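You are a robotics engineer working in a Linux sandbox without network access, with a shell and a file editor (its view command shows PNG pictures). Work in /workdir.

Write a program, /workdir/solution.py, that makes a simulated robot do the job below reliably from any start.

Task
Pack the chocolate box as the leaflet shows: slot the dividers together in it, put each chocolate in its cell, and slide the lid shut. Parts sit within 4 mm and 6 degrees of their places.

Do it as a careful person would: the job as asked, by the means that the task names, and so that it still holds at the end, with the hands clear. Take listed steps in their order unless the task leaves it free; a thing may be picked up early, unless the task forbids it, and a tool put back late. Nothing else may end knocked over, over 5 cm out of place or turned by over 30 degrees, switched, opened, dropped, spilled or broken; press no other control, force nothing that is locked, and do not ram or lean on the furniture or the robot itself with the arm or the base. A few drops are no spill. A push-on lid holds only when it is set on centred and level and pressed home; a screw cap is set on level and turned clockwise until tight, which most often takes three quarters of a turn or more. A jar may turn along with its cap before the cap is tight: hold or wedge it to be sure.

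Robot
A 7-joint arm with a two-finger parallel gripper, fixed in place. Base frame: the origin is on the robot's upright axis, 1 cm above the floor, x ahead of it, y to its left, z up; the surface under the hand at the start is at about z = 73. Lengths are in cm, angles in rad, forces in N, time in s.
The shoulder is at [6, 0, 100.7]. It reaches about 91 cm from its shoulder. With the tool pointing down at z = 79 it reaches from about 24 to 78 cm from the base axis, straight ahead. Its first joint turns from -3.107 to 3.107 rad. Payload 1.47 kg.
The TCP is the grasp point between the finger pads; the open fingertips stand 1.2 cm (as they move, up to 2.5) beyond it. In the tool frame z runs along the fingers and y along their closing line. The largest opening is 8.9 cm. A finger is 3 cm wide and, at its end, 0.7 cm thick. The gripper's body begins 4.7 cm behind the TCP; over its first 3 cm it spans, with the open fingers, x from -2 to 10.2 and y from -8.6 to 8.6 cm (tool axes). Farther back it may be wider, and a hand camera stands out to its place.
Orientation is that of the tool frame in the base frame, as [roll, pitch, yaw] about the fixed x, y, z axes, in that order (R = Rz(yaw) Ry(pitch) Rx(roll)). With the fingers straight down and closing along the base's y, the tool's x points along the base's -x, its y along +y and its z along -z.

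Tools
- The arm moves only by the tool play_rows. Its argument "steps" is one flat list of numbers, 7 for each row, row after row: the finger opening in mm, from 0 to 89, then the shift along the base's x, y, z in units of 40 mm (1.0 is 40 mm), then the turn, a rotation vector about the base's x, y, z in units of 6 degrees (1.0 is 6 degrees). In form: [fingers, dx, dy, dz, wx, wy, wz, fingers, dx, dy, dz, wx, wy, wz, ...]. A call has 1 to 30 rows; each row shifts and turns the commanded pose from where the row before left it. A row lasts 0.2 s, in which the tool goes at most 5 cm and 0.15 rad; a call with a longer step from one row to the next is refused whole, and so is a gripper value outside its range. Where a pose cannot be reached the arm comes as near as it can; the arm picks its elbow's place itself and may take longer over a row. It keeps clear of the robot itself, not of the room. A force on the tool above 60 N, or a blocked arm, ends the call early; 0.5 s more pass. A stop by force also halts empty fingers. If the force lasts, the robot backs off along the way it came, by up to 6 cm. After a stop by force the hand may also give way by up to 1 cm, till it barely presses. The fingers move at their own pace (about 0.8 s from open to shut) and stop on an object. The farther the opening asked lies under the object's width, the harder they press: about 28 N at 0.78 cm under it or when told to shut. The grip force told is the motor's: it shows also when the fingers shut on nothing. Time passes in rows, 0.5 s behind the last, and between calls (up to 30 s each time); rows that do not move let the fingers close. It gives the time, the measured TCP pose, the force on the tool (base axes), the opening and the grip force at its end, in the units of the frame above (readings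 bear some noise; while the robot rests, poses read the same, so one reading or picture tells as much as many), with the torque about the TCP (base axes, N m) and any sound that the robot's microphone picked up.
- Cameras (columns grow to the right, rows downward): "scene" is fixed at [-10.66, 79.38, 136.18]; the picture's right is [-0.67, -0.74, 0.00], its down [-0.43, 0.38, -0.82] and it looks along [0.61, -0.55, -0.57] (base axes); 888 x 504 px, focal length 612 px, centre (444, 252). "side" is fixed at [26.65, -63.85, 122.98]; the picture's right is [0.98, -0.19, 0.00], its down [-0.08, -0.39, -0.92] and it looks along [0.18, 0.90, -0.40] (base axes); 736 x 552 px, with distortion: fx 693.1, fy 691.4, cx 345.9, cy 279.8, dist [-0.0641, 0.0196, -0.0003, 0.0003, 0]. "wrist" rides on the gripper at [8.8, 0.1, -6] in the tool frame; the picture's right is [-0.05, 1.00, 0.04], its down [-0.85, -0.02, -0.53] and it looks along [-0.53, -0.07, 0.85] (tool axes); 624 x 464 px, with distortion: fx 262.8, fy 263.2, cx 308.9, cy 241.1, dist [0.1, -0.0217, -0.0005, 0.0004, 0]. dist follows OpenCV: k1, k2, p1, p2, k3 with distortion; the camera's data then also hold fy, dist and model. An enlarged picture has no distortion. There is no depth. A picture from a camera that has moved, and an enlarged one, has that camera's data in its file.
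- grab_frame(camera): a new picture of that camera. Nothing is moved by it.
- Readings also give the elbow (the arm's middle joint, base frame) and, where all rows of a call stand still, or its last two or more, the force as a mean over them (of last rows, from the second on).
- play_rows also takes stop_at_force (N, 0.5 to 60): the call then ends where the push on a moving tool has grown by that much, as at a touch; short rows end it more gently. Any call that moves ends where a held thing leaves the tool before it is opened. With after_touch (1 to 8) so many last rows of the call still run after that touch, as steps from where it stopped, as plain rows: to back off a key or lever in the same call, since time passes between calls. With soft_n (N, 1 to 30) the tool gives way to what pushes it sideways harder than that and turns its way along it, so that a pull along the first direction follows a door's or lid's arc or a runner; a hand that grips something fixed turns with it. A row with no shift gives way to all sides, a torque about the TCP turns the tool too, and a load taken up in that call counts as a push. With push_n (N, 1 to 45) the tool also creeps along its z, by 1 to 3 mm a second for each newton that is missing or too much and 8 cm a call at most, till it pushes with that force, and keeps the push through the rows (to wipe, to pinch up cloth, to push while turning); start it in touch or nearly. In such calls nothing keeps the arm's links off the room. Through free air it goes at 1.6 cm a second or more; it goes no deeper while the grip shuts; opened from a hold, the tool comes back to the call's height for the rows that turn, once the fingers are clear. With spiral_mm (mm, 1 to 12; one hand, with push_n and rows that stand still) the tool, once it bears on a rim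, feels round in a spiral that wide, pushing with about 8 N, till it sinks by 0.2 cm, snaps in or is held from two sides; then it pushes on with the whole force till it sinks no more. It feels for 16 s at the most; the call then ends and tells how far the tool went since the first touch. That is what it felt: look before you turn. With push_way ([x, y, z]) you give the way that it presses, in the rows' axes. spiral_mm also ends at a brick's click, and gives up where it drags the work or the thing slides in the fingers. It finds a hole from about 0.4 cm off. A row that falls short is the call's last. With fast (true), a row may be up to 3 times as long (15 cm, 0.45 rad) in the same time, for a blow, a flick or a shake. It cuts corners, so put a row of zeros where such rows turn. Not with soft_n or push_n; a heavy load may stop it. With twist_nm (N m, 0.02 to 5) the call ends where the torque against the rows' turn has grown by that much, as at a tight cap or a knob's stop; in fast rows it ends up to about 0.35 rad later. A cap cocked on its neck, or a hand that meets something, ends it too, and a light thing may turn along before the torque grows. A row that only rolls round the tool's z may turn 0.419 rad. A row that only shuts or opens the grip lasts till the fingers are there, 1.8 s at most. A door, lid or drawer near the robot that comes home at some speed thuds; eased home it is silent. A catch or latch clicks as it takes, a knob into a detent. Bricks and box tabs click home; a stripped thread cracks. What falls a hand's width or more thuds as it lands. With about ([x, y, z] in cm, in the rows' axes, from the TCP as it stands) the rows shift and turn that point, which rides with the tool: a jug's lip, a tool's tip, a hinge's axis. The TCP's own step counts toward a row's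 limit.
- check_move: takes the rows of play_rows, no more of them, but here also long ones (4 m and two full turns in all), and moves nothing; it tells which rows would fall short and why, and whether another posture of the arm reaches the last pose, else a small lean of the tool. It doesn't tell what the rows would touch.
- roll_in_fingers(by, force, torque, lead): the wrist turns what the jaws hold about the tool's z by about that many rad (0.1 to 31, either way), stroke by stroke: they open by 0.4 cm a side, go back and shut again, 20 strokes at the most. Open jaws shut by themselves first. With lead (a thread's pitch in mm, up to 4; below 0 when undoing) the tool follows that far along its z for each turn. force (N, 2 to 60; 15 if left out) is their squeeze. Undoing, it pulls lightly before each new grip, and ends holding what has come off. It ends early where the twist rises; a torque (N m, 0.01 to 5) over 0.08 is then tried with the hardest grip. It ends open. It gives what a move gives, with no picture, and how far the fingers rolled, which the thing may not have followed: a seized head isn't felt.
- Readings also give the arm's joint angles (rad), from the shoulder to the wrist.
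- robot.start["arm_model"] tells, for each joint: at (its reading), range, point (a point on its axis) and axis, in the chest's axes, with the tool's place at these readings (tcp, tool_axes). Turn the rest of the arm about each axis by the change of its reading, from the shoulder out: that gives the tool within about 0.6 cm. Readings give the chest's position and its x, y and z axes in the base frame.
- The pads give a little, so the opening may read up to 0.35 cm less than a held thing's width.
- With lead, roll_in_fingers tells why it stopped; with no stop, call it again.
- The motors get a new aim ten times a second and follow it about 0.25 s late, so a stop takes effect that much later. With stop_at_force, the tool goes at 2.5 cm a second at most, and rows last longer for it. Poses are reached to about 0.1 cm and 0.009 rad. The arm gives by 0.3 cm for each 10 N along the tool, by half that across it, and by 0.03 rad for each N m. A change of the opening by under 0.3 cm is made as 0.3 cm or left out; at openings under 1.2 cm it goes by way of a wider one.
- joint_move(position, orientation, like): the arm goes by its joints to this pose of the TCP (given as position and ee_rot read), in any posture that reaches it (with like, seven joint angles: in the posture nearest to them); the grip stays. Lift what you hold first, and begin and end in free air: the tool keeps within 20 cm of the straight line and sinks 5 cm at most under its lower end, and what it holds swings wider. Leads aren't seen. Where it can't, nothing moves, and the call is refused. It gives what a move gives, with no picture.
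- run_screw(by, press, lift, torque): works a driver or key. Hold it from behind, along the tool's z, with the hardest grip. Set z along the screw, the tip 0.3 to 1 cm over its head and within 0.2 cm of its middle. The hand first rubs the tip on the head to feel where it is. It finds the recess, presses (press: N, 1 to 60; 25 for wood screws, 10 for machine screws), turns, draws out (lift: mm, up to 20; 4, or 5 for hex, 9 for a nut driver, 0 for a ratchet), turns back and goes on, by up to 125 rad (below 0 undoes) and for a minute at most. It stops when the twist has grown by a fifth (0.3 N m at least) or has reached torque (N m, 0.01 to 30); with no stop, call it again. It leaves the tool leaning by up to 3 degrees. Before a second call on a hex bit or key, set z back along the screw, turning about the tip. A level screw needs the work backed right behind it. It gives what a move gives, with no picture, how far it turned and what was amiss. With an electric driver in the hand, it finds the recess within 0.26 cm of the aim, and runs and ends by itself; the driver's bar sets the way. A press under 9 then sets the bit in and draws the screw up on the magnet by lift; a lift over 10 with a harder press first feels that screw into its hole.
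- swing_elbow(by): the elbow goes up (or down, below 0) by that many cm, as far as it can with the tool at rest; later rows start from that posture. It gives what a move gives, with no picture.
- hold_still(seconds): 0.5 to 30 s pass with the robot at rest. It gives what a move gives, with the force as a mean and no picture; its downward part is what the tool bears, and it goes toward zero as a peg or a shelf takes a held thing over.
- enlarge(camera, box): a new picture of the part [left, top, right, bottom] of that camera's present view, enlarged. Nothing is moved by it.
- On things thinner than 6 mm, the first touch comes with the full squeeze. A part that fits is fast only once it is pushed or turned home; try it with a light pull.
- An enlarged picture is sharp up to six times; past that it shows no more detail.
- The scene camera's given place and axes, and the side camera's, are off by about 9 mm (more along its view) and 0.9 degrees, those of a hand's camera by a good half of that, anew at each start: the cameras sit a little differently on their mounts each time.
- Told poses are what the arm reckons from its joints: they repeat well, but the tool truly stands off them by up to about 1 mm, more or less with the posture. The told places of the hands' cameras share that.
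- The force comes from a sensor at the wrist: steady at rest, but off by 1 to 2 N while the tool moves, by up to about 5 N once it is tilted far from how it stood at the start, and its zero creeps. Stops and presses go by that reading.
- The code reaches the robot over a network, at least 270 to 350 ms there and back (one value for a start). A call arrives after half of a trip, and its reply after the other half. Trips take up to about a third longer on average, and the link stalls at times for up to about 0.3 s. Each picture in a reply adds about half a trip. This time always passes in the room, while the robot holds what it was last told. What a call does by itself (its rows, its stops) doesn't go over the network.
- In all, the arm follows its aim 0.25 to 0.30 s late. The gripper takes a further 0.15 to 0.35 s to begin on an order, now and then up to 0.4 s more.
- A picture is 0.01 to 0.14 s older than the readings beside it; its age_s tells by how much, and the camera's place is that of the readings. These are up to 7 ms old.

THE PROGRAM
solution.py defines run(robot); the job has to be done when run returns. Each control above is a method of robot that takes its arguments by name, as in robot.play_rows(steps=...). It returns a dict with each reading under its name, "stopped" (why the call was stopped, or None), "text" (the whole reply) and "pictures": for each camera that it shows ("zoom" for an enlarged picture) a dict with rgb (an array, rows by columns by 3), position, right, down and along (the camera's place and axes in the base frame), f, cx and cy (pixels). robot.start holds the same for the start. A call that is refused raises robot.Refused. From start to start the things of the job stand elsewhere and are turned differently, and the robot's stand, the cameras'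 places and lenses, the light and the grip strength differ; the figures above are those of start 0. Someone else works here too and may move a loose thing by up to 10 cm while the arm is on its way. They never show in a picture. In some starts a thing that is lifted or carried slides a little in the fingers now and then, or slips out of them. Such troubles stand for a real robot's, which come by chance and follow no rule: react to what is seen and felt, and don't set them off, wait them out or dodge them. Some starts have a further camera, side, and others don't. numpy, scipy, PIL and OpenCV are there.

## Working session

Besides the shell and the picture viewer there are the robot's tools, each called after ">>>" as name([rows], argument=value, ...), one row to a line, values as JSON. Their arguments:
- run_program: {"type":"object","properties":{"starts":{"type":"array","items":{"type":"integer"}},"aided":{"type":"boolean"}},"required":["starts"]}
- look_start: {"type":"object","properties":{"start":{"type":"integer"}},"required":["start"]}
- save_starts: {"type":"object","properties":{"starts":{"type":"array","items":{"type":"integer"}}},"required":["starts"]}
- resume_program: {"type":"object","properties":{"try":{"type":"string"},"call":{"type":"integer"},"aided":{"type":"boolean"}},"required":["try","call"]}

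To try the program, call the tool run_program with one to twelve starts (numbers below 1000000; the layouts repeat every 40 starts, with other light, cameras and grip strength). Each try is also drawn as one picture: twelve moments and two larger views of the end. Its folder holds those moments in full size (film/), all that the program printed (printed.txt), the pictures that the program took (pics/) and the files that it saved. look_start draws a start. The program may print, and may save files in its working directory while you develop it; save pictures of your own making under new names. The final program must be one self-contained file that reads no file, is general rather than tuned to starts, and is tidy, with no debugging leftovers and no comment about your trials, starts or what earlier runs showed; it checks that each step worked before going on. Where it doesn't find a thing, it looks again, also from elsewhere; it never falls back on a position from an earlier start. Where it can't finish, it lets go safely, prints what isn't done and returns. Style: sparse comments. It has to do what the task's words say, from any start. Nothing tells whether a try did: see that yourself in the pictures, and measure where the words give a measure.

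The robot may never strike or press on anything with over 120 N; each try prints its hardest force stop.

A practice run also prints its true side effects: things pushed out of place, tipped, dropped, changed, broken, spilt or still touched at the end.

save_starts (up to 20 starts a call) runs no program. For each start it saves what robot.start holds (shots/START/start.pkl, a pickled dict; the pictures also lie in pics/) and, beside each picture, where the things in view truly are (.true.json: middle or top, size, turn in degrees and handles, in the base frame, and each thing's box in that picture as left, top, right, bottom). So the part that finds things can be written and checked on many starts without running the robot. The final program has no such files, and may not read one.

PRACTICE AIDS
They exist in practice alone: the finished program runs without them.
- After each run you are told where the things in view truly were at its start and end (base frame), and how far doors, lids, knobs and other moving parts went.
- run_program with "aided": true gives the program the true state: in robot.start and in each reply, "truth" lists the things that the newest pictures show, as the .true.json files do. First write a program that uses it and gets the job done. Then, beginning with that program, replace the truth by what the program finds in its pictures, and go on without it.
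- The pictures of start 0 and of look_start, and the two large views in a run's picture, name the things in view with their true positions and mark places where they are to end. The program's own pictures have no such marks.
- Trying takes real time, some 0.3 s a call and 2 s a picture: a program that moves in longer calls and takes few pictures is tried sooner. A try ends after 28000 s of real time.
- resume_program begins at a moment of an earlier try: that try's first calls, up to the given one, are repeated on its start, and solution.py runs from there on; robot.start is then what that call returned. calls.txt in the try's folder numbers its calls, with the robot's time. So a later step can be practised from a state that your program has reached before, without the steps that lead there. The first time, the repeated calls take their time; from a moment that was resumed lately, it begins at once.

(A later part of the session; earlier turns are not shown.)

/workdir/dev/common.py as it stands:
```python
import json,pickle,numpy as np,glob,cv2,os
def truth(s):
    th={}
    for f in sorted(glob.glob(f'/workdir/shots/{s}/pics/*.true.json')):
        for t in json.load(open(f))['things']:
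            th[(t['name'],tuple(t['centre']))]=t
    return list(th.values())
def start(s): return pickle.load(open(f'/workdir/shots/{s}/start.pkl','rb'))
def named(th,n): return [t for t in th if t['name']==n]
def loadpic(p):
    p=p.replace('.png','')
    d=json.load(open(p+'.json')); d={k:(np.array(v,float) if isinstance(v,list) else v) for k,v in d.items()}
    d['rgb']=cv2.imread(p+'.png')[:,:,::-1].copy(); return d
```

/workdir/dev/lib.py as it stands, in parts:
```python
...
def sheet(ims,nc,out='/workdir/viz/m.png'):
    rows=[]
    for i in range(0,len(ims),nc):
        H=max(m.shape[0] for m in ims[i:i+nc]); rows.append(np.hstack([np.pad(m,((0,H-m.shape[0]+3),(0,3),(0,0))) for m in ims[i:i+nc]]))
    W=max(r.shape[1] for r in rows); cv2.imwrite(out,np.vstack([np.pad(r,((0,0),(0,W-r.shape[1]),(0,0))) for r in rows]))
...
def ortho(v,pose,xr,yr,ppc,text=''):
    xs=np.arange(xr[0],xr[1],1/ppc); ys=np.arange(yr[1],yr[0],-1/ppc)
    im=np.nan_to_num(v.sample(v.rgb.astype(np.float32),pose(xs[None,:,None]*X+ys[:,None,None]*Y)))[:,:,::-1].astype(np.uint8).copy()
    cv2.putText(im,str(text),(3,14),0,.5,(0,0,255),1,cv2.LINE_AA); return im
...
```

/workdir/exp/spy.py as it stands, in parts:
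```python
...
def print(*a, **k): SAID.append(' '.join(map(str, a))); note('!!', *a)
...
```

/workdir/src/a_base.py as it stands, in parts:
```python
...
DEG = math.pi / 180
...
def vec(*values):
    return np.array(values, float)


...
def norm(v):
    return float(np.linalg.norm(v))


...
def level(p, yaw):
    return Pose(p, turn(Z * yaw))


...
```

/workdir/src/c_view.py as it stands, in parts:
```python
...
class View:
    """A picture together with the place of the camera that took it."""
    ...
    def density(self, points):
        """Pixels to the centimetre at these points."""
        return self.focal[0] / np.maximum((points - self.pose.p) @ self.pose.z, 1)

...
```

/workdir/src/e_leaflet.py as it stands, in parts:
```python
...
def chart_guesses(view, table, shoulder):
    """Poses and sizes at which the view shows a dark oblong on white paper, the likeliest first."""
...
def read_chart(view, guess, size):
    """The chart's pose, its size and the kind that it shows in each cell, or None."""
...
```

>>> run_program(starts=[158,159,160,161,162,163,164,165,166,167,168,169])

```text
start 158: the program ran to its end; ended at 938 s after 481 calls; force stops 0; side effects: none; picture: runs/072_start158/film.png
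truly, at the start (base frame, cm): chocolate box middle [24.3, 60.7, 75.9], turned -112.0 degrees; long divider middle [-3.6, 67.1, 75.5], turned 82.0 degrees; short divider middle [-1.5, 66.6, 75.5], turned -101.0 degrees; short divider middle [0.9, 67.1, 75.5], turned -101.0 degrees; short divider middle [5.7, 65.3, 75.5], turned -101.0 degrees; dark chocolate truffle middle [30.7, 33.0, 75.5], turned 164.0 degrees; gold foil praline middle [43.9, 35.1, 75.6], turned -51.0 degrees; white chocolate praline middle [37.6, 30.8, 75.3], turned 174.0 degrees; red foil praline middle [45.9, 30.0, 75.4], turned 2.0 degrees; white chocolate praline middle [38.0, 39.5, 75.3], turned -79.0 degrees; red foil praline middle [53.2, 33.3, 75.4], turned -64.0 degrees; dark chocolate truffle middle [32.4, 41.1, 75.5], turned -177.0 degrees; gold foil praline middle [49.8, 28.0, 75.6], turned 66.0 degrees; sliding lid middle [55.3, 48.5, 75.7], turned -51.0 degrees; chocolate platter middle [41.7, 34.4, 73.9], turned -14.0 degrees; divider block middle [0.3, 66.3, 74.3], turned -11.0 degrees
truly, at the end (base frame, cm): chocolate box middle [24.6, 61.6, 75.9], turned -114.0 degrees; long divider middle [24.6, 61.6, 75.4], turned 66.0 degrees; short divider middle [24.6, 61.6, 75.4], turned 156.0 degrees; short divider middle [26.3, 65.6, 75.4], turned -24.0 degrees; short divider middle [22.8, 57.6, 75.4], turned 156.0 degrees; dark chocolate truffle middle [21.6, 60.5, 75.3], turned 87.0 degrees; gold foil praline middle [27.5, 62.6, 75.5], turned -122.0 degrees; white chocolate praline middle [25.9, 58.6, 75.1], turned 112.0 degrees; red foil praline middle [23.3, 64.6, 75.2], turned -53.0 degrees; white chocolate praline middle [25.1, 68.6, 75.1], turned -9.0 degrees; red foil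 praline middle [23.9, 54.6, 75.2], turned 10.0 degrees; dark chocolate truffle middle [29.2, 66.9, 75.3], turned 143.0 degrees; gold foil praline middle [19.9, 56.5, 75.5], turned 71.0 degrees; sliding lid middle [24.4, 61.3, 78.1], turned -114.0 degrees; chocolate platter middle [41.7, 34.4, 73.9], turned -14.0 degrees; lid rest middle [51.1, 46.4, 74.2], turned -22.0 degrees
Short divider 2: the fingers met something on the way down.
The box is packed and its lid is shut.

start 159: the program ran to its end; ended at 1195 s after 548 calls; force stops 0; side effects: none; picture: runs/072_start159/film.png
truly, at the start (base frame, cm): chocolate box middle [38.8, 62.6, 75.4], turned 157.0 degrees; long divider middle [9.9, 70.0, 75.1], turned 34.0 degrees; short divider middle [10.1, 65.6, 75.1], turned -149.0 degrees; short divider middle [14.6, 64.6, 75.1], turned -149.0 degrees; short divider middle [15.0, 62.0, 75.1], turned -147.0 degrees; dark chocolate truffle middle [43.6, 29.5, 75.0], turned 77.0 degrees; gold foil praline middle [51.2, 22.4, 75.2], turned -22.0 degrees; white chocolate praline middle [47.3, 26.2, 74.8], turned -26.0 degrees; red foil praline middle [52.1, 18.5, 74.9], turned 172.0 degrees; white chocolate praline middle [48.2, 32.7, 74.8], turned 68.0 degrees; red foil praline middle [58.8, 22.5, 74.9], turned -175.0 degrees; dark chocolate truffle middle [44.5, 36.1, 75.0], turned -95.0 degrees; gold foil praline middle [56.1, 26.7, 75.2], turned 41.0 degrees; sliding lid middle [58.4, 42.9, 75.1], turned -111.0 degrees; chocolate platter middle [50.4, 27.4, 73.5], turned -45.0 degrees
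truly, at the end (base frame, cm): chocolate box middle [41.4, 57.6, 75.4], turned 168.0 degrees; long divider middle [41.4, 57.6, 75.0], turned -12.0 degrees; short divider middle [45.6, 56.7, 75.0], turned -102.0 degrees; short divider middle [41.5, 57.6, 75.0], turned -102.0 degrees; short divider middle [37.3, 58.5, 75.0], turned 78.0 degrees; dark chocolate truffle middle [39.8, 60.3, 74.9], turned 112.0 degrees; gold foil praline middle [43.0, 55.1, 75.0], turned 29.0 degrees; white chocolate praline middle [48.3, 58.4, 74.7], turned -24.0 degrees; red foil praline middle [34.9, 56.9, 74.8], turned -124.0 degrees; white chocolate praline middle [38.8, 55.9, 74.7], turned 102.0 degrees; red foil praline middle [44.0, 59.3, 74.8], turned -129.0 degrees; dark chocolate truffle middle [47.1, 54.2, 74.9], turned -21.0 degrees; gold foil praline middle [35.8, 61.1, 75.0], turned -56.0 degrees; sliding lid middle [41.1, 57.7, 77.6], turned 168.0 degrees; divider block middle [13.3, 67.7, 73.9], turned -51.0 degrees; lid rest middle [58.5, 45.6, 73.9], turned -27.0 degrees
Short divider 1: the part slipped out of the fingers.
Short divider 1: the part slipped out of the fingers.
Short divider 2: the divider had to be moved clear.
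Short divider 2: the divider had to be moved clear.
Chocolate 1 (red): the chocolate is not seen where it was.
The box is packed and its lid is shut.

start 160: the program ran to its end; ended at 871 s after 476 calls; force stops 0; side effects: none; picture: runs/072_start160/film.png
truly, at the start (base frame, cm): chocolate box middle [47.6, 33.3, 75.4], turned 92.0 degrees; long divider middle [27.9, 48.8, 75.0], turned 26.0 degrees; short divider middle [27.7, 46.5, 75.0], turned -147.0 degrees; short divider middle [29.8, 43.3, 75.0], turned -147.0 degrees; short divider middle [31.8, 40.1, 75.0], turned -147.0 degrees; dark chocolate truffle middle [46.1, 3.8, 74.9], turned 101.0 degrees; gold foil praline middle [49.3, 0.5, 75.1], turned -51.0 degrees; white chocolate praline middle [52.4, -5.0, 74.7], turned -31.0 degrees; red foil praline middle [52.6, 4.4, 74.8], turned 17.0 degrees; white chocolate praline middle [57.8, -9.4, 74.7], turned 179.0 degrees; red foil praline middle [62.0, -6.0, 74.8], turned -158.0 degrees; dark chocolate truffle middle [50.7, 8.0, 74.9], turned -112.0 degrees; gold foil praline middle [59.4, -2.1, 75.1], turned -102.0 degrees; sliding lid middle [69.9, 14.8, 75.0], turned 11.0 degrees; chocolate platter middle [54.8, -0.5, 73.3], turned -51.0 degrees
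truly, at the end (base frame, cm): chocolate box middle [48.4, 32.3, 75.4], turned 121.0 degrees; long divider middle [48.4, 32.3, 74.9], turned 121.0 degrees; short divider middle [50.8, 28.4, 74.9], turned -149.0 degrees; short divider middle [46.1, 36.2, 74.9], turned -149.0 degrees; short divider middle [48.4, 32.3, 74.9], turned -149.0 degrees; dark chocolate truffle middle [49.4, 35.5, 74.8], turned 139.0 degrees; gold foil praline middle [47.2, 39.4, 75.0], turned -50.0 degrees; white chocolate praline middle [54.1, 27.5, 74.6], turned -55.0 degrees; red foil praline middle [51.7, 31.5, 74.7], turned 47.0 degrees; white chocolate praline middle [45.2, 33.1, 74.6], turned -138.0 degrees; red foil praline middle [42.9, 36.9, 74.7], turned -170.0 degrees; dark chocolate truffle middle [49.9, 25.3, 74.8], turned -101.0 degrees; gold foil praline middle [47.6, 29.1, 75.0], turned -81.0 degrees; sliding lid middle [48.2, 32.6, 77.7], turned 121.0 degrees; divider block middle [28.7, 44.9, 73.8], turned -57.0 degrees; chocolate box leaflet middle [65.7, 56.0, 85.3], turned -68.0 degrees
The box is packed and its lid is shut.

start 161: the program ran to its end; ended at 813 s after 427 calls; force stops 0; side effects: none; picture: runs/072_start161/film.png
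truly, at the start (base frame, cm): chocolate box middle [50.6, 44.2, 75.8], turned 20.0 degrees; long divider middle [23.2, 67.3, 75.4], turned 39.0 degrees; short divider middle [25.6, 62.1, 75.4], turned -157.0 degrees; short divider middle [27.5, 57.3, 75.4], turned -152.0 degrees; short divider middle [27.3, 53.5, 75.4], turned -161.0 degrees; dark chocolate truffle middle [65.3, 13.4, 75.3], turned 28.0 degrees; gold foil praline middle [61.7, 18.6, 75.5], turned 67.0 degrees; white chocolate praline middle [58.3, 10.8, 75.1], turned -162.0 degrees; red foil praline middle [56.9, 14.7, 75.2], turned 118.0 degrees; white chocolate praline middle [66.4, 9.1, 75.1], turned 108.0 degrees; red foil praline middle [56.8, 23.7, 75.2], turned -135.0 degrees; dark chocolate truffle middle [60.9, 4.6, 75.3], turned 105.0 degrees; gold foil praline middle [53.7, 17.7, 75.5], turned 60.0 degrees; sliding lid middle [73.5, 23.6, 75.7], turned 110.0 degrees; chocolate platter middle [60.0, 13.9, 73.8], turned -51.0 degrees
truly, at the end (base frame, cm): chocolate box middle [49.7, 45.2, 75.8], turned -50.0 degrees; long divider middle [49.7, 45.2, 75.3], turned -50.0 degrees; short divider middle [46.8, 48.6, 75.3], turned -140.0 degrees; short divider middle [52.6, 41.8, 75.3], turned -140.0 degrees; short divider middle [49.7, 45.2, 75.3], turned -140.0 degrees; dark chocolate truffle middle [47.3, 51.7, 75.2], turned 93.0 degrees; gold foil praline middle [50.1, 48.3, 75.4], turned 62.0 degrees; white chocolate praline middle [43.7, 48.8, 75.0], turned 167.0 degrees; red foil praline middle [46.5, 45.3, 75.1], turned -156.0 degrees; white chocolate praline middle [52.9, 44.9, 75.0], turned -176.0 degrees; red foil praline middle [55.6, 41.5, 75.1], turned -174.0 degrees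; dark chocolate truffle middle [49.4, 42.0, 75.2], turned 158.0 degrees; gold foil praline middle [52.5, 38.5, 75.4], turned 37.0 degrees; sliding lid middle [50.0, 45.0, 78.0], turned -50.0 degrees; chocolate platter middle [60.0, 13.9, 73.8], turned -51.0 degrees; lid rest middle [74.4, 26.4, 74.1], turned -57.0 degrees
Chocolate 3 (gold): the fingers did not get hold of the part.
The box is packed and its lid is shut.

start 162: the program ran to its end; ended at 1377 s after 639 calls; force stops 0; side effects: none; picture: runs/072_start162/film.png
truly, at the start (base frame, cm): chocolate box middle [44.4, 42.0, 75.5], turned 24.0 degrees; long divider middle [35.5, 71.4, 75.1], turned 4.0 degrees; short divider middle [40.0, 64.3, 75.1], turned -174.0 degrees; short divider middle [38.9, 62.2, 75.1], turned -178.0 degrees; short divider middle [37.4, 56.6, 75.1], turned 179.0 degrees; dark chocolate truffle middle [52.8, 17.5, 75.0], turned -60.0 degrees; gold foil praline middle [63.6, 9.4, 75.1], turned -9.0 degrees; white chocolate praline middle [56.9, 22.1, 74.8], turned 16.0 degrees; red foil praline middle [68.8, 6.2, 74.8], turned -126.0 degrees; white chocolate praline middle [61.8, 21.5, 74.8], turned -133.0 degrees; red foil praline middle [69.2, 12.5, 74.8], turned -173.0 degrees; dark chocolate truffle middle [57.8, 16.1, 75.0], turned -103.0 degrees; gold foil praline middle [67.1, 17.9, 75.1], turned 147.0 degrees; sliding lid middle [76.9, 33.6, 74.9], turned -50.0 degrees; chocolate platter middle [62.4, 15.9, 73.4], turned -35.0 degrees; lid rest middle [71.4, 30.8, 73.7], turned -82.0 degrees
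truly, at the end (base frame, cm): chocolate box middle [42.8, 43.0, 75.5], turned -38.0 degrees; long divider middle [42.8, 43.0, 75.0], turned 142.0 degrees; short divider middle [39.2, 45.7, 75.0], turned -128.0 degrees; short divider middle [46.3, 40.2, 75.0], turned -128.0 degrees; short divider middle [42.8, 43.0, 75.0], turned 52.0 degrees; dark chocolate truffle middle [38.8, 48.9, 74.9], turned 24.0 degrees; gold foil praline middle [46.6, 37.0, 75.1], turned 69.0 degrees; white chocolate praline middle [36.1, 45.0, 74.7], turned -8.0 degrees; red foil praline middle [39.6, 42.6, 74.8], turned -74.0 degrees; white chocolate praline middle [45.7, 43.6, 74.7], turned -93.0 degrees; red foil praline middle [49.4, 40.7, 74.8], turned -175.0 degrees; dark chocolate truffle middle [43.2, 39.8, 74.9], turned -64.0 degrees; gold foil praline middle [42.4, 46.2, 75.1], turned -175.0 degrees; sliding lid middle [43.0, 42.7, 77.8], turned -38.0 degrees; chocolate platter middle [62.4, 15.9, 73.4], turned -35.0 degrees; divider block middle [45.1, 60.1, 73.9], turned -72.0 degrees
Short divider 3: the divider had to be moved clear.
Short divider 3: the fingers did not get hold of the part.
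Short divider 3: the divider had to be moved clear.
The lid: the lid is not seen to sit right in the fingers.
The box is packed and its lid is shut.

start 163: the program ran to its end; ended at 809 s after 396 calls; force stops 0; side effects: none; picture: runs/072_start163/film.png
truly, at the start (base frame, cm): chocolate box middle [36.4, 55.0, 75.2], turned -125.0 degrees; long divider middle [15.1, 70.7, 74.4], turned 34.0 degrees; short divider middle [21.4, 68.9, 74.9], turned -143.0 degrees; short divider middle [24.3, 65.2, 74.9], turned -144.0 degrees; short divider middle [24.6, 62.6, 74.9], turned -142.0 degrees; dark chocolate truffle middle [43.0, 29.0, 74.9], turned 148.0 degrees; gold foil praline middle [35.2, 34.5, 75.0], turned 59.0 degrees; white chocolate praline middle [39.7, 32.1, 74.6], turned 180.0 degrees; red foil praline middle [48.1, 23.2, 74.7], turned -14.0 degrees; white chocolate praline middle [49.0, 32.2, 74.6], turned -116.0 degrees; red foil praline middle [52.2, 28.8, 74.7], turned 100.0 degrees; dark chocolate truffle middle [45.3, 35.6, 74.9], turned -49.0 degrees; gold foil praline middle [38.7, 38.1, 75.0], turned -15.0 degrees; sliding lid middle [64.6, 35.3, 75.0], turned -37.0 degrees; chocolate platter middle [44.4, 30.8, 73.3], turned -45.0 degrees; lid rest middle [69.0, 34.3, 73.6], turned -32.0 degrees
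truly, at the end (base frame, cm): chocolate box middle [37.1, 56.0, 75.2], turned -125.0 degrees; long divider middle [37.1, 56.0, 74.8], turned 55.0 degrees; short divider middle [34.6, 52.4, 74.8], turned 145.0 degrees; short divider middle [39.6, 59.6, 74.8], turned -35.0 degrees; short divider middle [37.1, 56.0, 74.8], turned 145.0 degrees; dark chocolate truffle middle [34.1, 55.4, 74.7], turned 131.0 degrees; gold foil praline middle [31.7, 51.9, 74.9], turned 10.0 degrees; white chocolate praline middle [39.0, 62.5, 74.5], turned -112.0 degrees; red foil praline middle [35.2, 49.5, 74.6], turned 71.0 degrees; white chocolate praline middle [37.7, 52.9, 74.5], turned -151.0 degrees; red foil praline middle [36.6, 58.9, 74.6], turned 37.0 degrees; dark chocolate truffle middle [42.8, 60.0, 74.7], turned -91.0 degrees; gold foil praline middle [40.2, 56.5, 74.9], turned -107.0 degrees; sliding lid middle [36.9, 55.7, 77.5], turned -125.0 degrees; chocolate platter middle [44.4, 30.8, 73.3], turned -45.0 degrees; divider block middle [23.3, 66.6, 73.7], turned -54.0 degrees
The box is packed and its lid is shut.

start 164: the program ran to its end; ended at 825 s after 427 calls; force stops 0; side effects: none; picture: runs/072_start164/film.png
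truly, at the start (base frame, cm): chocolate box middle [39.6, 49.0, 75.5], turned 54.0 degrees; long divider middle [7.6, 60.8, 75.1], turned 40.0 degrees; short divider middle [10.3, 57.9, 75.1], turned -145.0 degrees; short divider middle [11.2, 54.7, 75.1], turned -145.0 degrees; short divider middle [13.6, 53.2, 75.1], turned 37.0 degrees; dark chocolate truffle middle [41.0, 29.4, 75.0], turned -73.0 degrees; gold foil praline middle [47.9, 34.2, 75.2], turned 20.0 degrees; white chocolate praline middle [45.2, 25.8, 74.8], turned -52.0 degrees; red foil praline middle [53.9, 16.3, 74.9], turned -115.0 degrees; white chocolate praline middle [59.9, 22.5, 74.8], turned 52.0 degrees; red foil praline middle [51.1, 31.7, 74.9], turned 104.0 degrees; dark chocolate truffle middle [50.7, 22.0, 75.0], turned 138.0 degrees; gold foil praline middle [55.5, 23.0, 75.2], turned 146.0 degrees; sliding lid middle [65.0, 33.2, 75.1], turned 34.0 degrees; chocolate platter middle [50.9, 25.1, 73.4], turned -45.0 degrees
truly, at the end (base frame, cm): chocolate box middle [38.7, 49.6, 75.5], turned -35.0 degrees; long divider middle [38.7, 49.6, 75.0], turned -35.0 degrees; short divider middle [35.0, 52.2, 75.0], turned -125.0 degrees; short divider middle [42.5, 47.0, 75.0], turned -126.0 degrees; short divider middle [38.7, 49.6, 75.0], turned 55.0 degrees; dark chocolate truffle middle [39.2, 46.4, 74.9], turned -57.0 degrees; gold foil praline middle [42.9, 43.7, 75.1], turned 20.0 degrees; white chocolate praline middle [41.9, 50.2, 74.7], turned -22.0 degrees; red foil praline middle [45.7, 47.6, 74.8], turned -122.0 degrees; white chocolate praline middle [31.7, 51.7, 74.7], turned 34.0 degrees; red foil praline middle [35.2, 49.0, 74.8], turned 123.0 degrees; dark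 chocolate truffle middle [34.5, 55.5, 74.9], turned -152.0 degrees; gold foil praline middle [38.2, 52.9, 75.1], turned -171.0 degrees; sliding lid middle [39.0, 49.5, 77.8], turned -35.0 degrees; chocolate platter middle [50.9, 25.1, 73.4], turned -45.0 degrees; lid rest middle [64.2, 35.8, 73.8], turned -30.0 degrees
The box is packed and its lid is shut.

start 165: the program ran to its end; ended at 867 s after 463 calls; force stops 0; side effects: none; picture: runs/072_start165/film.png
truly, at the start (base frame, cm): chocolate box middle [25.0, 50.2, 76.4], turned 126.0 degrees; long divider middle [5.9, 72.4, 75.4], turned 55.0 degrees; short divider middle [13.6, 70.2, 76.0], turned -118.0 degrees; short divider middle [15.9, 69.1, 76.0], turned -118.0 degrees; short divider middle [17.9, 68.2, 76.0], turned -121.0 degrees; dark chocolate truffle middle [47.9, 9.5, 75.9], turned -1.0 degrees; gold foil praline middle [45.5, 21.9, 76.1], turned 88.0 degrees; white chocolate praline middle [39.7, 15.4, 75.7], turned -105.0 degrees; red foil praline middle [36.6, 18.2, 75.8], turned 4.0 degrees; white chocolate praline middle [44.4, 14.4, 75.7], turned -101.0 degrees; red foil praline middle [52.7, 14.2, 75.8], turned 20.0 degrees; dark chocolate truffle middle [38.7, 27.0, 75.9], turned -174.0 degrees; gold foil praline middle [49.1, 16.9, 76.1], turned 95.0 degrees; sliding lid middle [52.4, 36.6, 76.2], turned -48.0 degrees; divider block middle [14.2, 70.0, 74.8], turned -28.0 degrees
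truly, at the end (base frame, cm): chocolate box middle [25.8, 49.8, 76.4], turned 147.0 degrees; long divider middle [25.8, 49.8, 75.9], turned 147.0 degrees; short divider middle [22.0, 52.3, 75.9], turned -123.0 degrees; short divider middle [29.6, 47.3, 75.9], turned -123.0 degrees; short divider middle [25.8, 49.8, 75.9], turned -123.0 degrees; dark chocolate truffle middle [30.0, 44.2, 75.8], turned 86.0 degrees; gold foil praline middle [26.3, 46.7, 76.0], turned 116.0 degrees; white chocolate praline middle [22.6, 49.2, 75.6], turned -34.0 degrees; red foil praline middle [28.8, 50.6, 75.7], turned 30.0 degrees; white chocolate praline middle [32.7, 48.1, 75.6], turned -98.0 degrees; red foil praline middle [18.8, 51.5, 75.7], turned 12.0 degrees; dark chocolate truffle middle [25.1, 53.1, 75.8], turned -159.0 degrees; gold foil praline middle [21.3, 55.4, 76.0], turned -179.0 degrees; sliding lid middle [25.5, 50.1, 78.7], turned 147.0 degrees; divider block middle [14.1, 70.0, 74.8], turned -27.0 degrees; chocolate box leaflet middle [40.6, 74.5, 88.3], turned -34.0 degrees
The lid: the part slipped out of the fingers.
The box is packed and its lid is shut.

start 166: the program ran to its end; ended at 825 s after 414 calls; force stops 0; side effects: none; picture: runs/072_start166/film.png
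truly, at the start (base frame, cm): chocolate box middle [55.8, 27.8, 77.3], turned -60.0 degrees; long divider middle [45.0, 59.7, 77.0], turned 24.0 degrees; short divider middle [43.4, 57.0, 77.0], turned -152.0 degrees; short divider middle [45.2, 53.7, 77.0], turned -152.0 degrees; short divider middle [46.9, 50.4, 77.0], turned -152.0 degrees; dark chocolate truffle middle [64.3, 9.9, 76.9], turned 101.0 degrees; gold foil praline middle [70.6, 6.5, 77.0], turned 114.0 degrees; white chocolate praline middle [71.7, 12.7, 76.6], turned -16.0 degrees; red foil praline middle [67.6, -6.8, 76.7], turned -136.0 degrees; white chocolate praline middle [66.3, 5.1, 76.6], turned 100.0 degrees; red foil praline middle [74.1, -2.5, 76.7], turned -87.0 degrees; dark chocolate truffle middle [65.7, 0.8, 76.9], turned -53.0 degrees; gold foil praline middle [73.3, 2.6, 77.0], turned -45.0 degrees; sliding lid middle [85.0, 13.0, 77.3], turned 96.0 degrees; chocolate platter middle [69.4, 3.6, 75.3], turned -77.0 degrees
truly, at the end (base frame, cm): chocolate box middle [55.5, 29.6, 77.3], turned -60.0 degrees; long divider middle [55.5, 29.6, 76.9], turned -60.0 degrees; short divider middle [55.5, 29.6, 76.9], turned -150.0 degrees; short divider middle [57.8, 25.7, 76.9], turned -150.0 degrees; short divider middle [53.2, 33.5, 76.9], turned -150.0 degrees; dark chocolate truffle middle [54.1, 36.6, 76.8], turned 159.0 degrees; gold foil praline middle [57.0, 22.6, 76.9], turned -173.0 degrees; white chocolate praline middle [58.7, 28.9, 76.5], turned -3.0 degrees; red foil praline middle [60.9, 24.9, 76.6], turned -152.0 degrees; white chocolate praline middle [50.1, 34.3, 76.5], turned 87.0 degrees; red foil praline middle [52.4, 30.4, 76.6], turned -57.0 degrees;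 dark chocolate truffle middle [54.6, 26.4, 76.8], turned -81.0 degrees; gold foil praline middle [56.4, 32.9, 76.9], turned 18.0 degrees; sliding lid middle [55.7, 29.3, 79.6], turned -60.0 degrees; lid rest middle [72.8, 10.3, 75.6], turned -66.0 degrees; chocolate platter middle [64.9, 1.8, 75.3], turned -66.0 degrees
The box is packed and its lid is shut.

start 167: the program ran to its end; ended at 816 s after 402 calls; force stops 0; side effects: none; picture: runs/072_start167/film.png
truly, at the start (base frame, cm): chocolate box middle [33.1, 52.5, 75.2], turned -150.0 degrees; long divider middle [11.3, 72.4, 74.9], turned 38.0 degrees; short divider middle [12.9, 70.4, 74.9], turned -135.0 degrees; short divider middle [13.8, 68.1, 74.9], turned -137.0 degrees; short divider middle [14.1, 65.2, 74.9], turned -135.0 degrees; dark chocolate truffle middle [56.4, 26.3, 74.8], turned 144.0 degrees; gold foil praline middle [53.2, 22.1, 75.0], turned -108.0 degrees; white chocolate praline middle [55.9, 17.9, 74.6], turned 63.0 degrees; red foil praline middle [60.3, 17.2, 74.7], turned -81.0 degrees; white chocolate praline middle [47.7, 31.8, 74.6], turned 146.0 degrees; red foil praline middle [58.8, 23.2, 74.7], turned -118.0 degrees; dark chocolate truffle middle [52.8, 34.1, 74.8], turned 47.0 degrees; gold foil praline middle [63.9, 19.4, 75.0], turned -66.0 degrees; sliding lid middle [70.0, 41.0, 74.9], turned -40.0 degrees
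truly, at the end (base frame, cm): chocolate box middle [34.0, 53.1, 75.2], turned -151.0 degrees; long divider middle [34.0, 53.1, 74.8], turned 29.0 degrees; short divider middle [37.8, 55.2, 74.8], turned -61.0 degrees; short divider middle [34.0, 53.1, 74.8], turned 119.0 degrees; short divider middle [30.3, 51.0, 74.8], turned -61.0 degrees; dark chocolate truffle middle [40.6, 54.2, 74.7], turned -96.0 degrees; gold foil praline middle [27.4, 51.8, 74.9], turned 43.0 degrees; white chocolate praline middle [38.5, 58.2, 74.5], turned 118.0 degrees; red foil praline middle [34.8, 56.0, 74.6], turned -166.0 degrees; white chocolate praline middle [33.2, 50.1, 74.5], turned 48.0 degrees; red foil praline middle [29.5, 48.1, 74.6], turned -41.0 degrees; dark chocolate truffle middle [31.0, 53.9, 74.7], turned 135.0 degrees; gold foil praline middle [36.9, 52.3, 74.9], turned -135.0 degrees; sliding lid middle [33.7, 53.0, 77.4], turned -151.0 degrees; divider block middle [12.6, 69.4, 73.8], turned -47.0 degrees; chocolate platter middle [57.0, 24.3, 73.3], turned -53.0 degrees
The box is packed and its lid is shut.

start 168: the program ran to its end; ended at 810 s after 413 calls; force stops 0; side effects: none; picture: runs/072_start168/film.png
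truly, at the start (base frame, cm): chocolate box middle [24.9, 54.3, 76.7], turned 21.0 degrees; long divider middle [-2.5, 70.1, 76.3], turned 47.0 degrees; short divider middle [-1.5, 68.2, 76.3], turned -136.0 degrees; short divider middle [0.1, 66.4, 76.3], turned -136.0 degrees; short divider middle [4.3, 61.2, 76.3], turned -133.0 degrees; dark chocolate truffle middle [37.3, 29.9, 76.2], turned 104.0 degrees; gold foil praline middle [49.4, 23.8, 76.4], turned -28.0 degrees; white chocolate praline middle [41.5, 26.5, 76.0], turned 149.0 degrees; red foil praline middle [54.4, 19.2, 76.1], turned -111.0 degrees; white chocolate praline middle [56.6, 22.8, 76.0], turned -174.0 degrees; red foil praline middle [46.5, 30.8, 76.1], turned 107.0 degrees; dark chocolate truffle middle [42.2, 36.8, 76.2], turned 8.0 degrees; gold foil praline middle [53.4, 26.9, 76.4], turned 84.0 degrees; sliding lid middle [59.6, 47.0, 76.5], turned -75.0 degrees; divider block middle [-0.2, 66.9, 75.1], turned -46.0 degrees
truly, at the end (base frame, cm): chocolate box middle [23.9, 54.5, 76.7], turned -20.0 degrees; long divider middle [23.9, 54.4, 76.2], turned -20.0 degrees; short divider middle [19.7, 56.0, 76.2], turned -110.0 degrees; short divider middle [23.9, 54.4, 76.2], turned -110.0 degrees; short divider middle [28.0, 52.9, 76.2], turned -110.0 degrees; dark chocolate truffle middle [25.2, 51.5, 76.1], turned 130.0 degrees; gold foil praline middle [22.6, 57.4, 76.3], turned 9.0 degrees; white chocolate praline middle [26.8, 55.9, 75.9], turned -174.0 degrees; red foil praline middle [30.8, 54.2, 76.0], turned -102.0 degrees; white chocolate praline middle [16.9, 54.7, 75.9], turned 178.0 degrees; red foil praline middle [21.1, 53.0, 76.0], turned 141.0 degrees; dark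 chocolate truffle middle [18.5, 58.9, 76.1], turned 82.0 degrees; gold foil praline middle [29.3, 50.0, 76.3], turned 149.0 degrees; sliding lid middle [24.2, 54.3, 78.9], turned -20.0 degrees; chocolate box leaflet middle [32.8, 76.9, 87.9], turned -31.0 degrees; lid rest middle [55.6, 48.2, 75.0], turned -52.0 degrees
The box is packed and its lid is shut.

start 169: the program ran to its end; ended at 864 s after 442 calls; force stops 0; side effects: none; picture: runs/072_start169/film.png
truly, at the start (base frame, cm): chocolate box middle [47.3, 37.6, 76.7], turned 104.0 degrees; long divider middle [32.9, 59.5, 76.3], turned 13.0 degrees; short divider middle [31.8, 54.9, 76.3], turned -170.0 degrees; short divider middle [32.6, 53.1, 76.3], turned -170.0 degrees; short divider middle [33.2, 49.4, 76.3], turned 10.0 degrees; dark chocolate truffle middle [48.8, 18.4, 76.3], turned 91.0 degrees; gold foil praline middle [54.1, 5.6, 76.4], turned -83.0 degrees; white chocolate praline middle [51.8, 10.8, 76.0], turned -139.0 degrees; red foil praline middle [58.2, 4.9, 76.1], turned -157.0 degrees; white chocolate praline middle [58.4, 16.4, 76.0], turned 48.0 degrees; red foil praline middle [62.4, 3.3, 76.1], turned 91.0 degrees; dark chocolate truffle middle [54.4, 19.3, 76.3], turned -85.0 degrees; gold foil praline middle [61.5, 10.7, 76.4], turned 112.0 degrees; sliding lid middle [66.7, 32.8, 76.6], turned -85.0 degrees; divider block middle [32.2, 55.0, 75.1], turned -80.0 degrees; lid rest middle [68.9, 32.1, 75.0], turned -55.0 degrees
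truly, at the end (base frame, cm): chocolate box middle [49.3, 35.7, 76.7], turned 124.0 degrees; long divider middle [49.2, 35.7, 76.2], turned 124.0 degrees; short divider middle [51.8, 32.0, 76.2], turned -146.0 degrees; short divider middle [49.2, 35.7, 76.2], turned -146.0 degrees; short divider middle [46.7, 39.5, 76.2], turned 34.0 degrees; dark chocolate truffle middle [51.2, 28.8, 76.1], turned 142.0 degrees; gold foil praline middle [47.4, 42.7, 76.3], turned -1.0 degrees; white chocolate praline middle [46.1, 36.3, 75.9], turned -117.0 degrees; red foil praline middle [52.4, 35.2, 76.0], turned -121.0 degrees; white chocolate praline middle [55.1, 31.4, 75.9], turned 27.0 degrees; red foil praline middle [43.5, 40.0, 76.0], turned 80.0 degrees; dark chocolate truffle middle [50.0, 38.9, 76.1], turned -50.0 degrees; gold foil praline middle [48.6, 32.5, 76.3], turned 134.0 degrees; sliding lid middle [49.0, 36.0, 79.0], turned 124.0 degrees; divider block middle [32.2, 55.0, 75.1], turned -80.0 degrees; lid rest middle [68.9, 32.1, 75.0], turned -55.0 degrees
The box is packed and its lid is shut.
```

```bash
cd /workdir/dev && export OMP_NUM_THREADS=1 OPENBLAS_NUM_THREADS=1 && cat > end72.py <<'E'
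import numpy as np
# box, long, 3 short, dark gold white red white red dark gold, lid
D={
158:"24.6 61.6 75.9 -114;24.6 61.6 75.4 66;24.6 61.6 75.4 156;26.3 65.6 75.4 -24;22.8 57.6 75.4 156;21.6 60.5 75.3;27.5 62.6 75.5;25.9 58.6 75.1;23.3 64.6 75.2;25.1 68.6 75.1;23.9 54.6 75.2;29.2 66.9 75.3;19.9 56.5 75.5;24.4 61.3 78.1 -114",
159:"41.4 57.6 75.4 168;41.4 57.6 75 -12;45.6 56.7 75 -102;41.5 57.6 75 -102;37.3 58.5 75 78;39.8 60.3 74.9;43 55.1 75;48.3 58.4 74.7;34.9 56.9 74.8;38.8 55.9 74.7;44 59.3 74.8;47.1 54.2 74.9;35.8 61.1 75;41.1 57.7 77.6 168",
160:"48.4 32.3 75.4 121;48.4 32.3 74.9 121;50.8 28.4 74.9 -149;46.1 36.2 74.9 -149;48.4 32.3 74.9 -149;49.4 35.5 74.8;47.2 39.4 75;54.1 27.5 74.6;51.7 31.5 74.7;45.2 33.1 74.6;42.9 36.9 74.7;49.9 25.3 74.8;47.6 29.1 75;48.2 32.6 77.7 121",
161:"49.7 45.2 75.8 -50;49.7 45.2 75.3 -50;46.8 48.6 75.3 -140;52.6 41.8 75.3 -140;49.7 45.2 75.3 -140;47.3 51.7 75.2;50.1 48.3 75.4;43.7 48.8 75;46.5 45.3 75.1;52.9 44.9 75;55.6 41.5 75.1;49.4 42 75.2;52.5 38.5 75.4;50 45 78 -50",
162:"42.8 43 75.5 -38;42.8 43 75 142;39.2 45.7 75 -128;46.3 40.2 75 -128;42.8 43 75 52;38.8 48.9 74.9;46.6 37 75.1;36.1 45 74.7;39.6 42.6 74.8;45.7 43.6 74.7;49.4 40.7 74.8;43.2 39.8 74.9;42.4 46.2 75.1;43 42.7 77.8 -38",
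163:"37.1 56 75.2 -125;37.1 56 74.8 55;34.6 52.4 74.8 145;39.6 59.6 74.8 -35;37.1 56 74.8 145;34.1 55.4 74.7;31.7 51.9 74.9;39 62.5 74.5;35.2 49.5 74.6;37.7 52.9 74.5;36.6 58.9 74.6;42.8 60 74.7;40.2 56.5 74.9;36.9 55.7 77.5 -125",
164:"38.7 49.6 75.5 -35;38.7 49.6 75 -35;35 52.2 75 -125;42.5 47 75 -126;38.7 49.6 75 55;39.2 46.4 74.9;42.9 43.7 75.1;41.9 50.2 74.7;45.7 47.6 74.8;31.7 51.7 74.7;35.2 49 74.8;34.5 55.5 74.9;38.2 52.9 75.1;39 49.5 77.8 -35",
165:"25.8 49.8 76.4 147;25.8 49.8 75.9 147;22 52.3 75.9 -123;29.6 47.3 75.9 -123;25.8 49.8 75.9 -123;30 44.2 75.8;26.3 46.7 76;22.6 49.2 75.6;28.8 50.6 75.7;32.7 48.1 75.6;18.8 51.5 75.7;25.1 53.1 75.8;21.3 55.4 76;25.5 50.1 78.7 147",
166:"55.5 29.6 77.3 -60;55.5 29.6 76.9 -60;55.5 29.6 76.9 -150;57.8 25.7 76.9 -150;53.2 33.5 76.9 -150;54.1 36.6 76.8;57 22.6 76.9;58.7 28.9 76.5;60.9 24.9 76.6;50.1 34.3 76.5;52.4 30.4 76.6;54.6 26.4 76.8;56.4 32.9 76.9;55.7 29.3 79.6 -60",
167:"34 53.1 75.2 -151;34 53.1 74.8 29;37.8 55.2 74.8 -61;34 53.1 74.8 119;30.3 51 74.8 -61;40.6 54.2 74.7;27.4 51.8 74.9;38.5 58.2 74.5;34.8 56 74.6;33.2 50.1 74.5;29.5 48.1 74.6;31 53.9 74.7;36.9 52.3 74.9;33.7 53 77.4 -151",
168:"23.9 54.5 76.7 -20;23.9 54.4 76.2 -20;19.7 56 76.2 -110;23.9 54.4 76.2 -110;28 52.9 76.2 -110;25.2 51.5 76.1;22.6 57.4 76.3;26.8 55.9 75.9;30.8 54.2 76;16.9 54.7 75.9;21.1 53 76;18.5 58.9 76.1;29.3 50 76.3;24.2 54.3 78.9 -20",
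169:"49.3 35.7 76.7 124;49.2 35.7 76.2 124;51.8 32 76.2 -146;49.2 35.7 76.2 -146;46.7 39.5 76.2 34;51.2 28.8 76.1;47.4 42.7 76.3;46.1 36.3 75.9;52.4 35.2 76;55.1 31.4 75.9;43.5 40 76;50 38.9 76.1;48.6 32.5 76.3;49 36 79 124",
}
K='dark gold white red white red dark gold'.split()
def judge(s,t):
    R=[[float(x) for x in r.split()] for r in t.split(';')]; b=R[0]; a=np.radians(b[3]); M=np.array([[np.cos(a),np.sin(a),0],[-np.sin(a),np.cos(a),0],[0,0,1]])
    P=np.array([M@(np.array(r[:3])-b[:3]) for r in R]); sc=np.ptp(P[2:5,0])/9.2
    cells=np.array([(x,y) for y in (2.375,-2.375) for x in (-6.9,-2.3,2.3,6.9)])*sc
    d=np.linalg.norm(P[5:13,None,:2]-cells,axis=2); grid=[K[i] for i in d.argmin(0)]
    dv=max(np.linalg.norm(P[1,:2]),*np.linalg.norm(np.array(sorted(P[2:5,:2].tolist()))-np.array([(-4.6,0),(0,0),(4.6,0)])*sc,axis=1))
    ang=max(abs((r[3]-b[3]+45)%90-45) for r in R[1:5]+R[13:])
    print(s,'s=%.2f'%sc,'div %.2f z%s ang %d'%(dv,sorted(set(P[1:5,2].round(1).tolist())),ang),'choc %.2f'%d.min(1).max(),len(set(d.argmin(1))),'lid',(P[13]-(0.32*sc,0,0)).round(2),' '.join(grid[:4]),'/',' '.join(grid[4:]))
if __name__=='__main__':
    for s,t in D.items(): judge(s,t)
E
python end72.py; cat t_pics.py; cat ../src/e_leaflet.py | head -70; ls ../runs/072_start158/film ../runs/072_start158/pics | head -50
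```

```text
158 s=0.95 div 0.08 z[-0.5] ang 0 choc 0.26 8 lid [ 0.05 -0.06  2.2 ] dark gold white red / white red dark gold
159 s=0.92 div 0.10 z[-0.4] ang 0 choc 0.22 8 lid [ 0.02 -0.04  2.2 ] dark gold white red / white red dark gold
160 s=0.99 div 0.05 z[-0.5] ang 0 choc 0.30 8 lid [0.04 0.02 2.3 ] dark gold white red / white red dark gold
161 s=0.97 div 0.04 z[-0.5] ang 0 choc 0.27 8 lid [0.04 0.1  2.2 ] dark gold white red / white red dark gold
162 s=0.98 div 0.09 z[-0.5] ang 0 choc 0.33 8 lid [ 0.03 -0.11  2.3 ] dark gold white red / white red dark gold
163 s=0.95 div 0.02 z[-0.4] ang 0 choc 0.22 8 lid [0.06 0.01 2.3 ] dark gold white red / white red dark gold
164 s=0.99 div 0.06 z[-0.5] ang 1 choc 0.28 8 lid [-0.01  0.09  2.3 ] dark gold white red / white red dark gold
165 s=0.99 div 0.03 z[-0.5] ang 0 choc 0.26 8 lid [ 0.1  -0.09  2.3 ] dark gold white red / white red dark gold
166 s=0.98 div 0.04 z[-0.4] ang 0 choc 0.17 8 lid [0.04 0.02 2.3 ] dark gold white red / white red dark gold
167 s=0.93 div 0.06 z[-0.4] ang 0 choc 0.16 8 lid [ 0.01 -0.06  2.2 ] dark gold white red / white red dark gold
168 s=0.96 div 0.11 z[-0.5] ang 0 choc 0.22 8 lid [ 0.04 -0.09  2.2 ] dark gold white red / white red dark gold
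169 s=0.99 div 0.10 z[-0.5] ang 0 choc 0.13 8 lid [0.1  0.08 2.3 ] dark gold white red / white red dark gold
from lib import *
# pictures of a plain run by call number
d='/workdir/runs/'+sys.argv[1]; want=[int(c) for c in sys.argv[2].split(',')]
calls=[int(x.split()[0]) for x in open(d+'/calls.txt') if x.split()[3] in('enlarge','grab_frame')]
P=sorted(glob.glob(d+'/pics/*.png'),key=lambda p:int(os.path.basename(p).split('_')[0]))[-len(calls):]
w=int(sys.argv[3]) if len(sys.argv)>3 else 390
sheet([draw(View(loadpic(p)),[],c,w) for c,p in zip(calls,P) if c in want],1570//w)
# ---------------------------------------------------------------- the leaflet
# Its frame lies in the middle of the chart, the picture of the packed box from above.

SHEET = Pose((0, 0, 0), turn(X * 60 * DEG))
SHEET_SPAN = np.array([(-37.8, -6.6, -8), (6.2, 25.4, 0)])
CHART_HEIGHT, CHART_SCALE = 5.7, 0.49
CHART = Outline.of(mirrored([(vec(-4.8, 2.62, 0), vec(4.8, 2.62, 0), -Y)], Y)
                   + mirrored([(vec(4.8, -2.62, 0), vec(4.8, 2.62, 0), -X)], X), 0.5, "ink")


def chart_guesses(view, table, shoulder):
    """Poses and sizes at which the view shows a dark oblong on white paper, the likeliest first."""
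    dark = np.vstack([lattice((-4.3, -2.2, 0, 2.2, 4.3), (-2.1, 0, 2.1)), lattice((-12, -9), (-0.8,))])
    paper = np.vstack([lattice((-4, -2, 0, 2, 4), (-3.4, 3.4)), lattice((5.6,), (-2, 0, 2)),
                       lattice((-13, -10, -7), (-4, 6.5))])
    spots = Plan(shoulder, 115, 0.6).ground.reshape(-1, 3) + (table + CHART_HEIGHT) * Z
    spots = spots[view.shows(spots)]
    column, row = view.project(spots).astype(int).T
    light = -cv2.blur(view.ink, (5, 5))
    contrast = light - ndimage.grey_closing(light, int(view.size[0] / 14))
    spots = spots[np.argsort(contrast[row, column])[:12000]]
    facing = heading(view.on_level([view.centre], table)[0] - shoulder) - math.pi / 2
    guesses = []
    for yaw, size in itertools.product(facing + np.arange(-70, 71, 10) * DEG, (0.78, 0.9, 1.02)):
        sheet = level((0, 0, 0), yaw) @ SHEET
        inside, outside = (-view.sample(view.ink, spots[:, None] + sheet(size * p)) for p in (dark, paper))
        score = np.nan_to_num((outside.mean(1) - outside.std(1) - inside.mean(1) - inside.std(1))
                              / (outside.mean(1) + 40))
        guesses += [(score[i], sheet.moved(spots[i]), size) for i in np.argsort(-score)[:20]]
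    chosen = []
    for score, pose, size in sorted(guesses, key=lambda guess: -guess[0]):
        if score > 0.15 and all(norm(pose.p - other.p) > 6 for other, _ in chosen):
            chosen.append((pose, size))
    return chosen[:3]


def read_chart(view, guess, size):
    """The chart's pose, its size and the kind that it shows in each cell, or None."""
    def placed(x):
        return Pose(guess.p + (x[0], x[1], 0), turn(Z * x[2]) @ guess.R @ turn(X * x[3])), size + x[4]

    def scene(x):
        return [(view, CHART.at(*placed(x)))]

    best = adjust(scene, (2, 2, 0.2, 0.02, 0.1), (1, 0.8, 0.6, 0.4, 0.2, 0.1))
    pose, size = placed(best)
    paper = np.median(view.sample(view.colour, pose(size * lattice(range(-4, 5), (-3.5, 3.5)))), 0)
    discs = np.array([ring(CHART_SCALE * flat(cell), 0.38) for cell in CELLS])
    colours = view.sample(view.colour, pose(size * discs)) / (paper + 1)
    if support([(view, CHART.at(pose, size))], 0.1) < 0.65 or not np.isfinite(colours).all():
        return None
    r, g, b = np.median(colours, 1).T
    traits = {"dark": b - 2 * r, "gold": g - b, "white": b, "red": r - g}
    kinds = [None] * len(CELLS)
    for kind, trait in traits.items():
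        first, second, third = np.argsort(-trait)[:3]
        if trait[second] - trait[third] > 0.06:
            kinds[first] = kinds[second] = kind
    return (pose, size, kinds) if all(kinds) else None


../runs/072_start158/film:
00_0s.png
01_44s.png
02_77s.png
03_115s.png
04_162s.png
05_206s.png
06_309s.png
07_383s.png
08_532s.png
09_744s.png
10_825s.png
11_938s.png

../runs/072_start158/pics:
000_scene.json
000_scene.png
000_side.json
000_side.png
000_wrist.json
000_wrist.png
002_wrist.json
002_wrist.png
005_wrist.json
005_wrist.png
007_wrist.json
007_wrist.png
010_zoom.json
010_zoom.png
013_zoom.json
013_zoom.png
015_zoom.json
015_zoom.png
018_zoom.json
018_zoom.png
020_zoom.json
020_zoom.png
023_zoom.json
023_zoom.png
033_zoom.json
033_zoom.png
036_zoom.json
036_zoom.png
038_zoom.json
038_zoom.png
041_zoom.json
041_zoom.png
048_wrist.json
048_wrist.png
050_zoom.json
```

```bash
cd /workdir/dev && export OMP_NUM_THREADS=1 OPENBLAS_NUM_THREADS=1 && cat > t_72.py <<'E'
from lib import *
import end72
ims=[]
for s,t in end72.D.items():
    d='/workdir/runs/072_start%d'%s
    b=[float(x) for x in t.split(';')[0].split()]; table=b[2]-2.2
    P=sorted(glob.glob(d+'/pics/*.png'),key=lambda p:int(os.path.basename(p).split('_')[0]))
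    best=None
    for p in [p for p in P if not os.path.basename(p).startswith('000')][:5]:
        v=View(loadpic(p))
        for g in chart_guesses(v,table,vec(6,0,100.7)):
            r=read_chart(v,*g)
            if r and (best is None or v.density(r[0].p)>best[0]): best=(v.density(r[0].p),v,r)
    _,v,r=best
    a=ortho(v,r[0],(-7,7),(-4.6,4.6),19,s)
    e=ortho(View(loadpic(P[-1])),level(vec(b[0],b[1],b[2]+1.2),b[3]*DEG),(-11.5,12.5),(-8,8),10.9,s)
    ims+=[a,e]
sheet(ims,6)
E
python t_72.py
```

```text
(no output)
```

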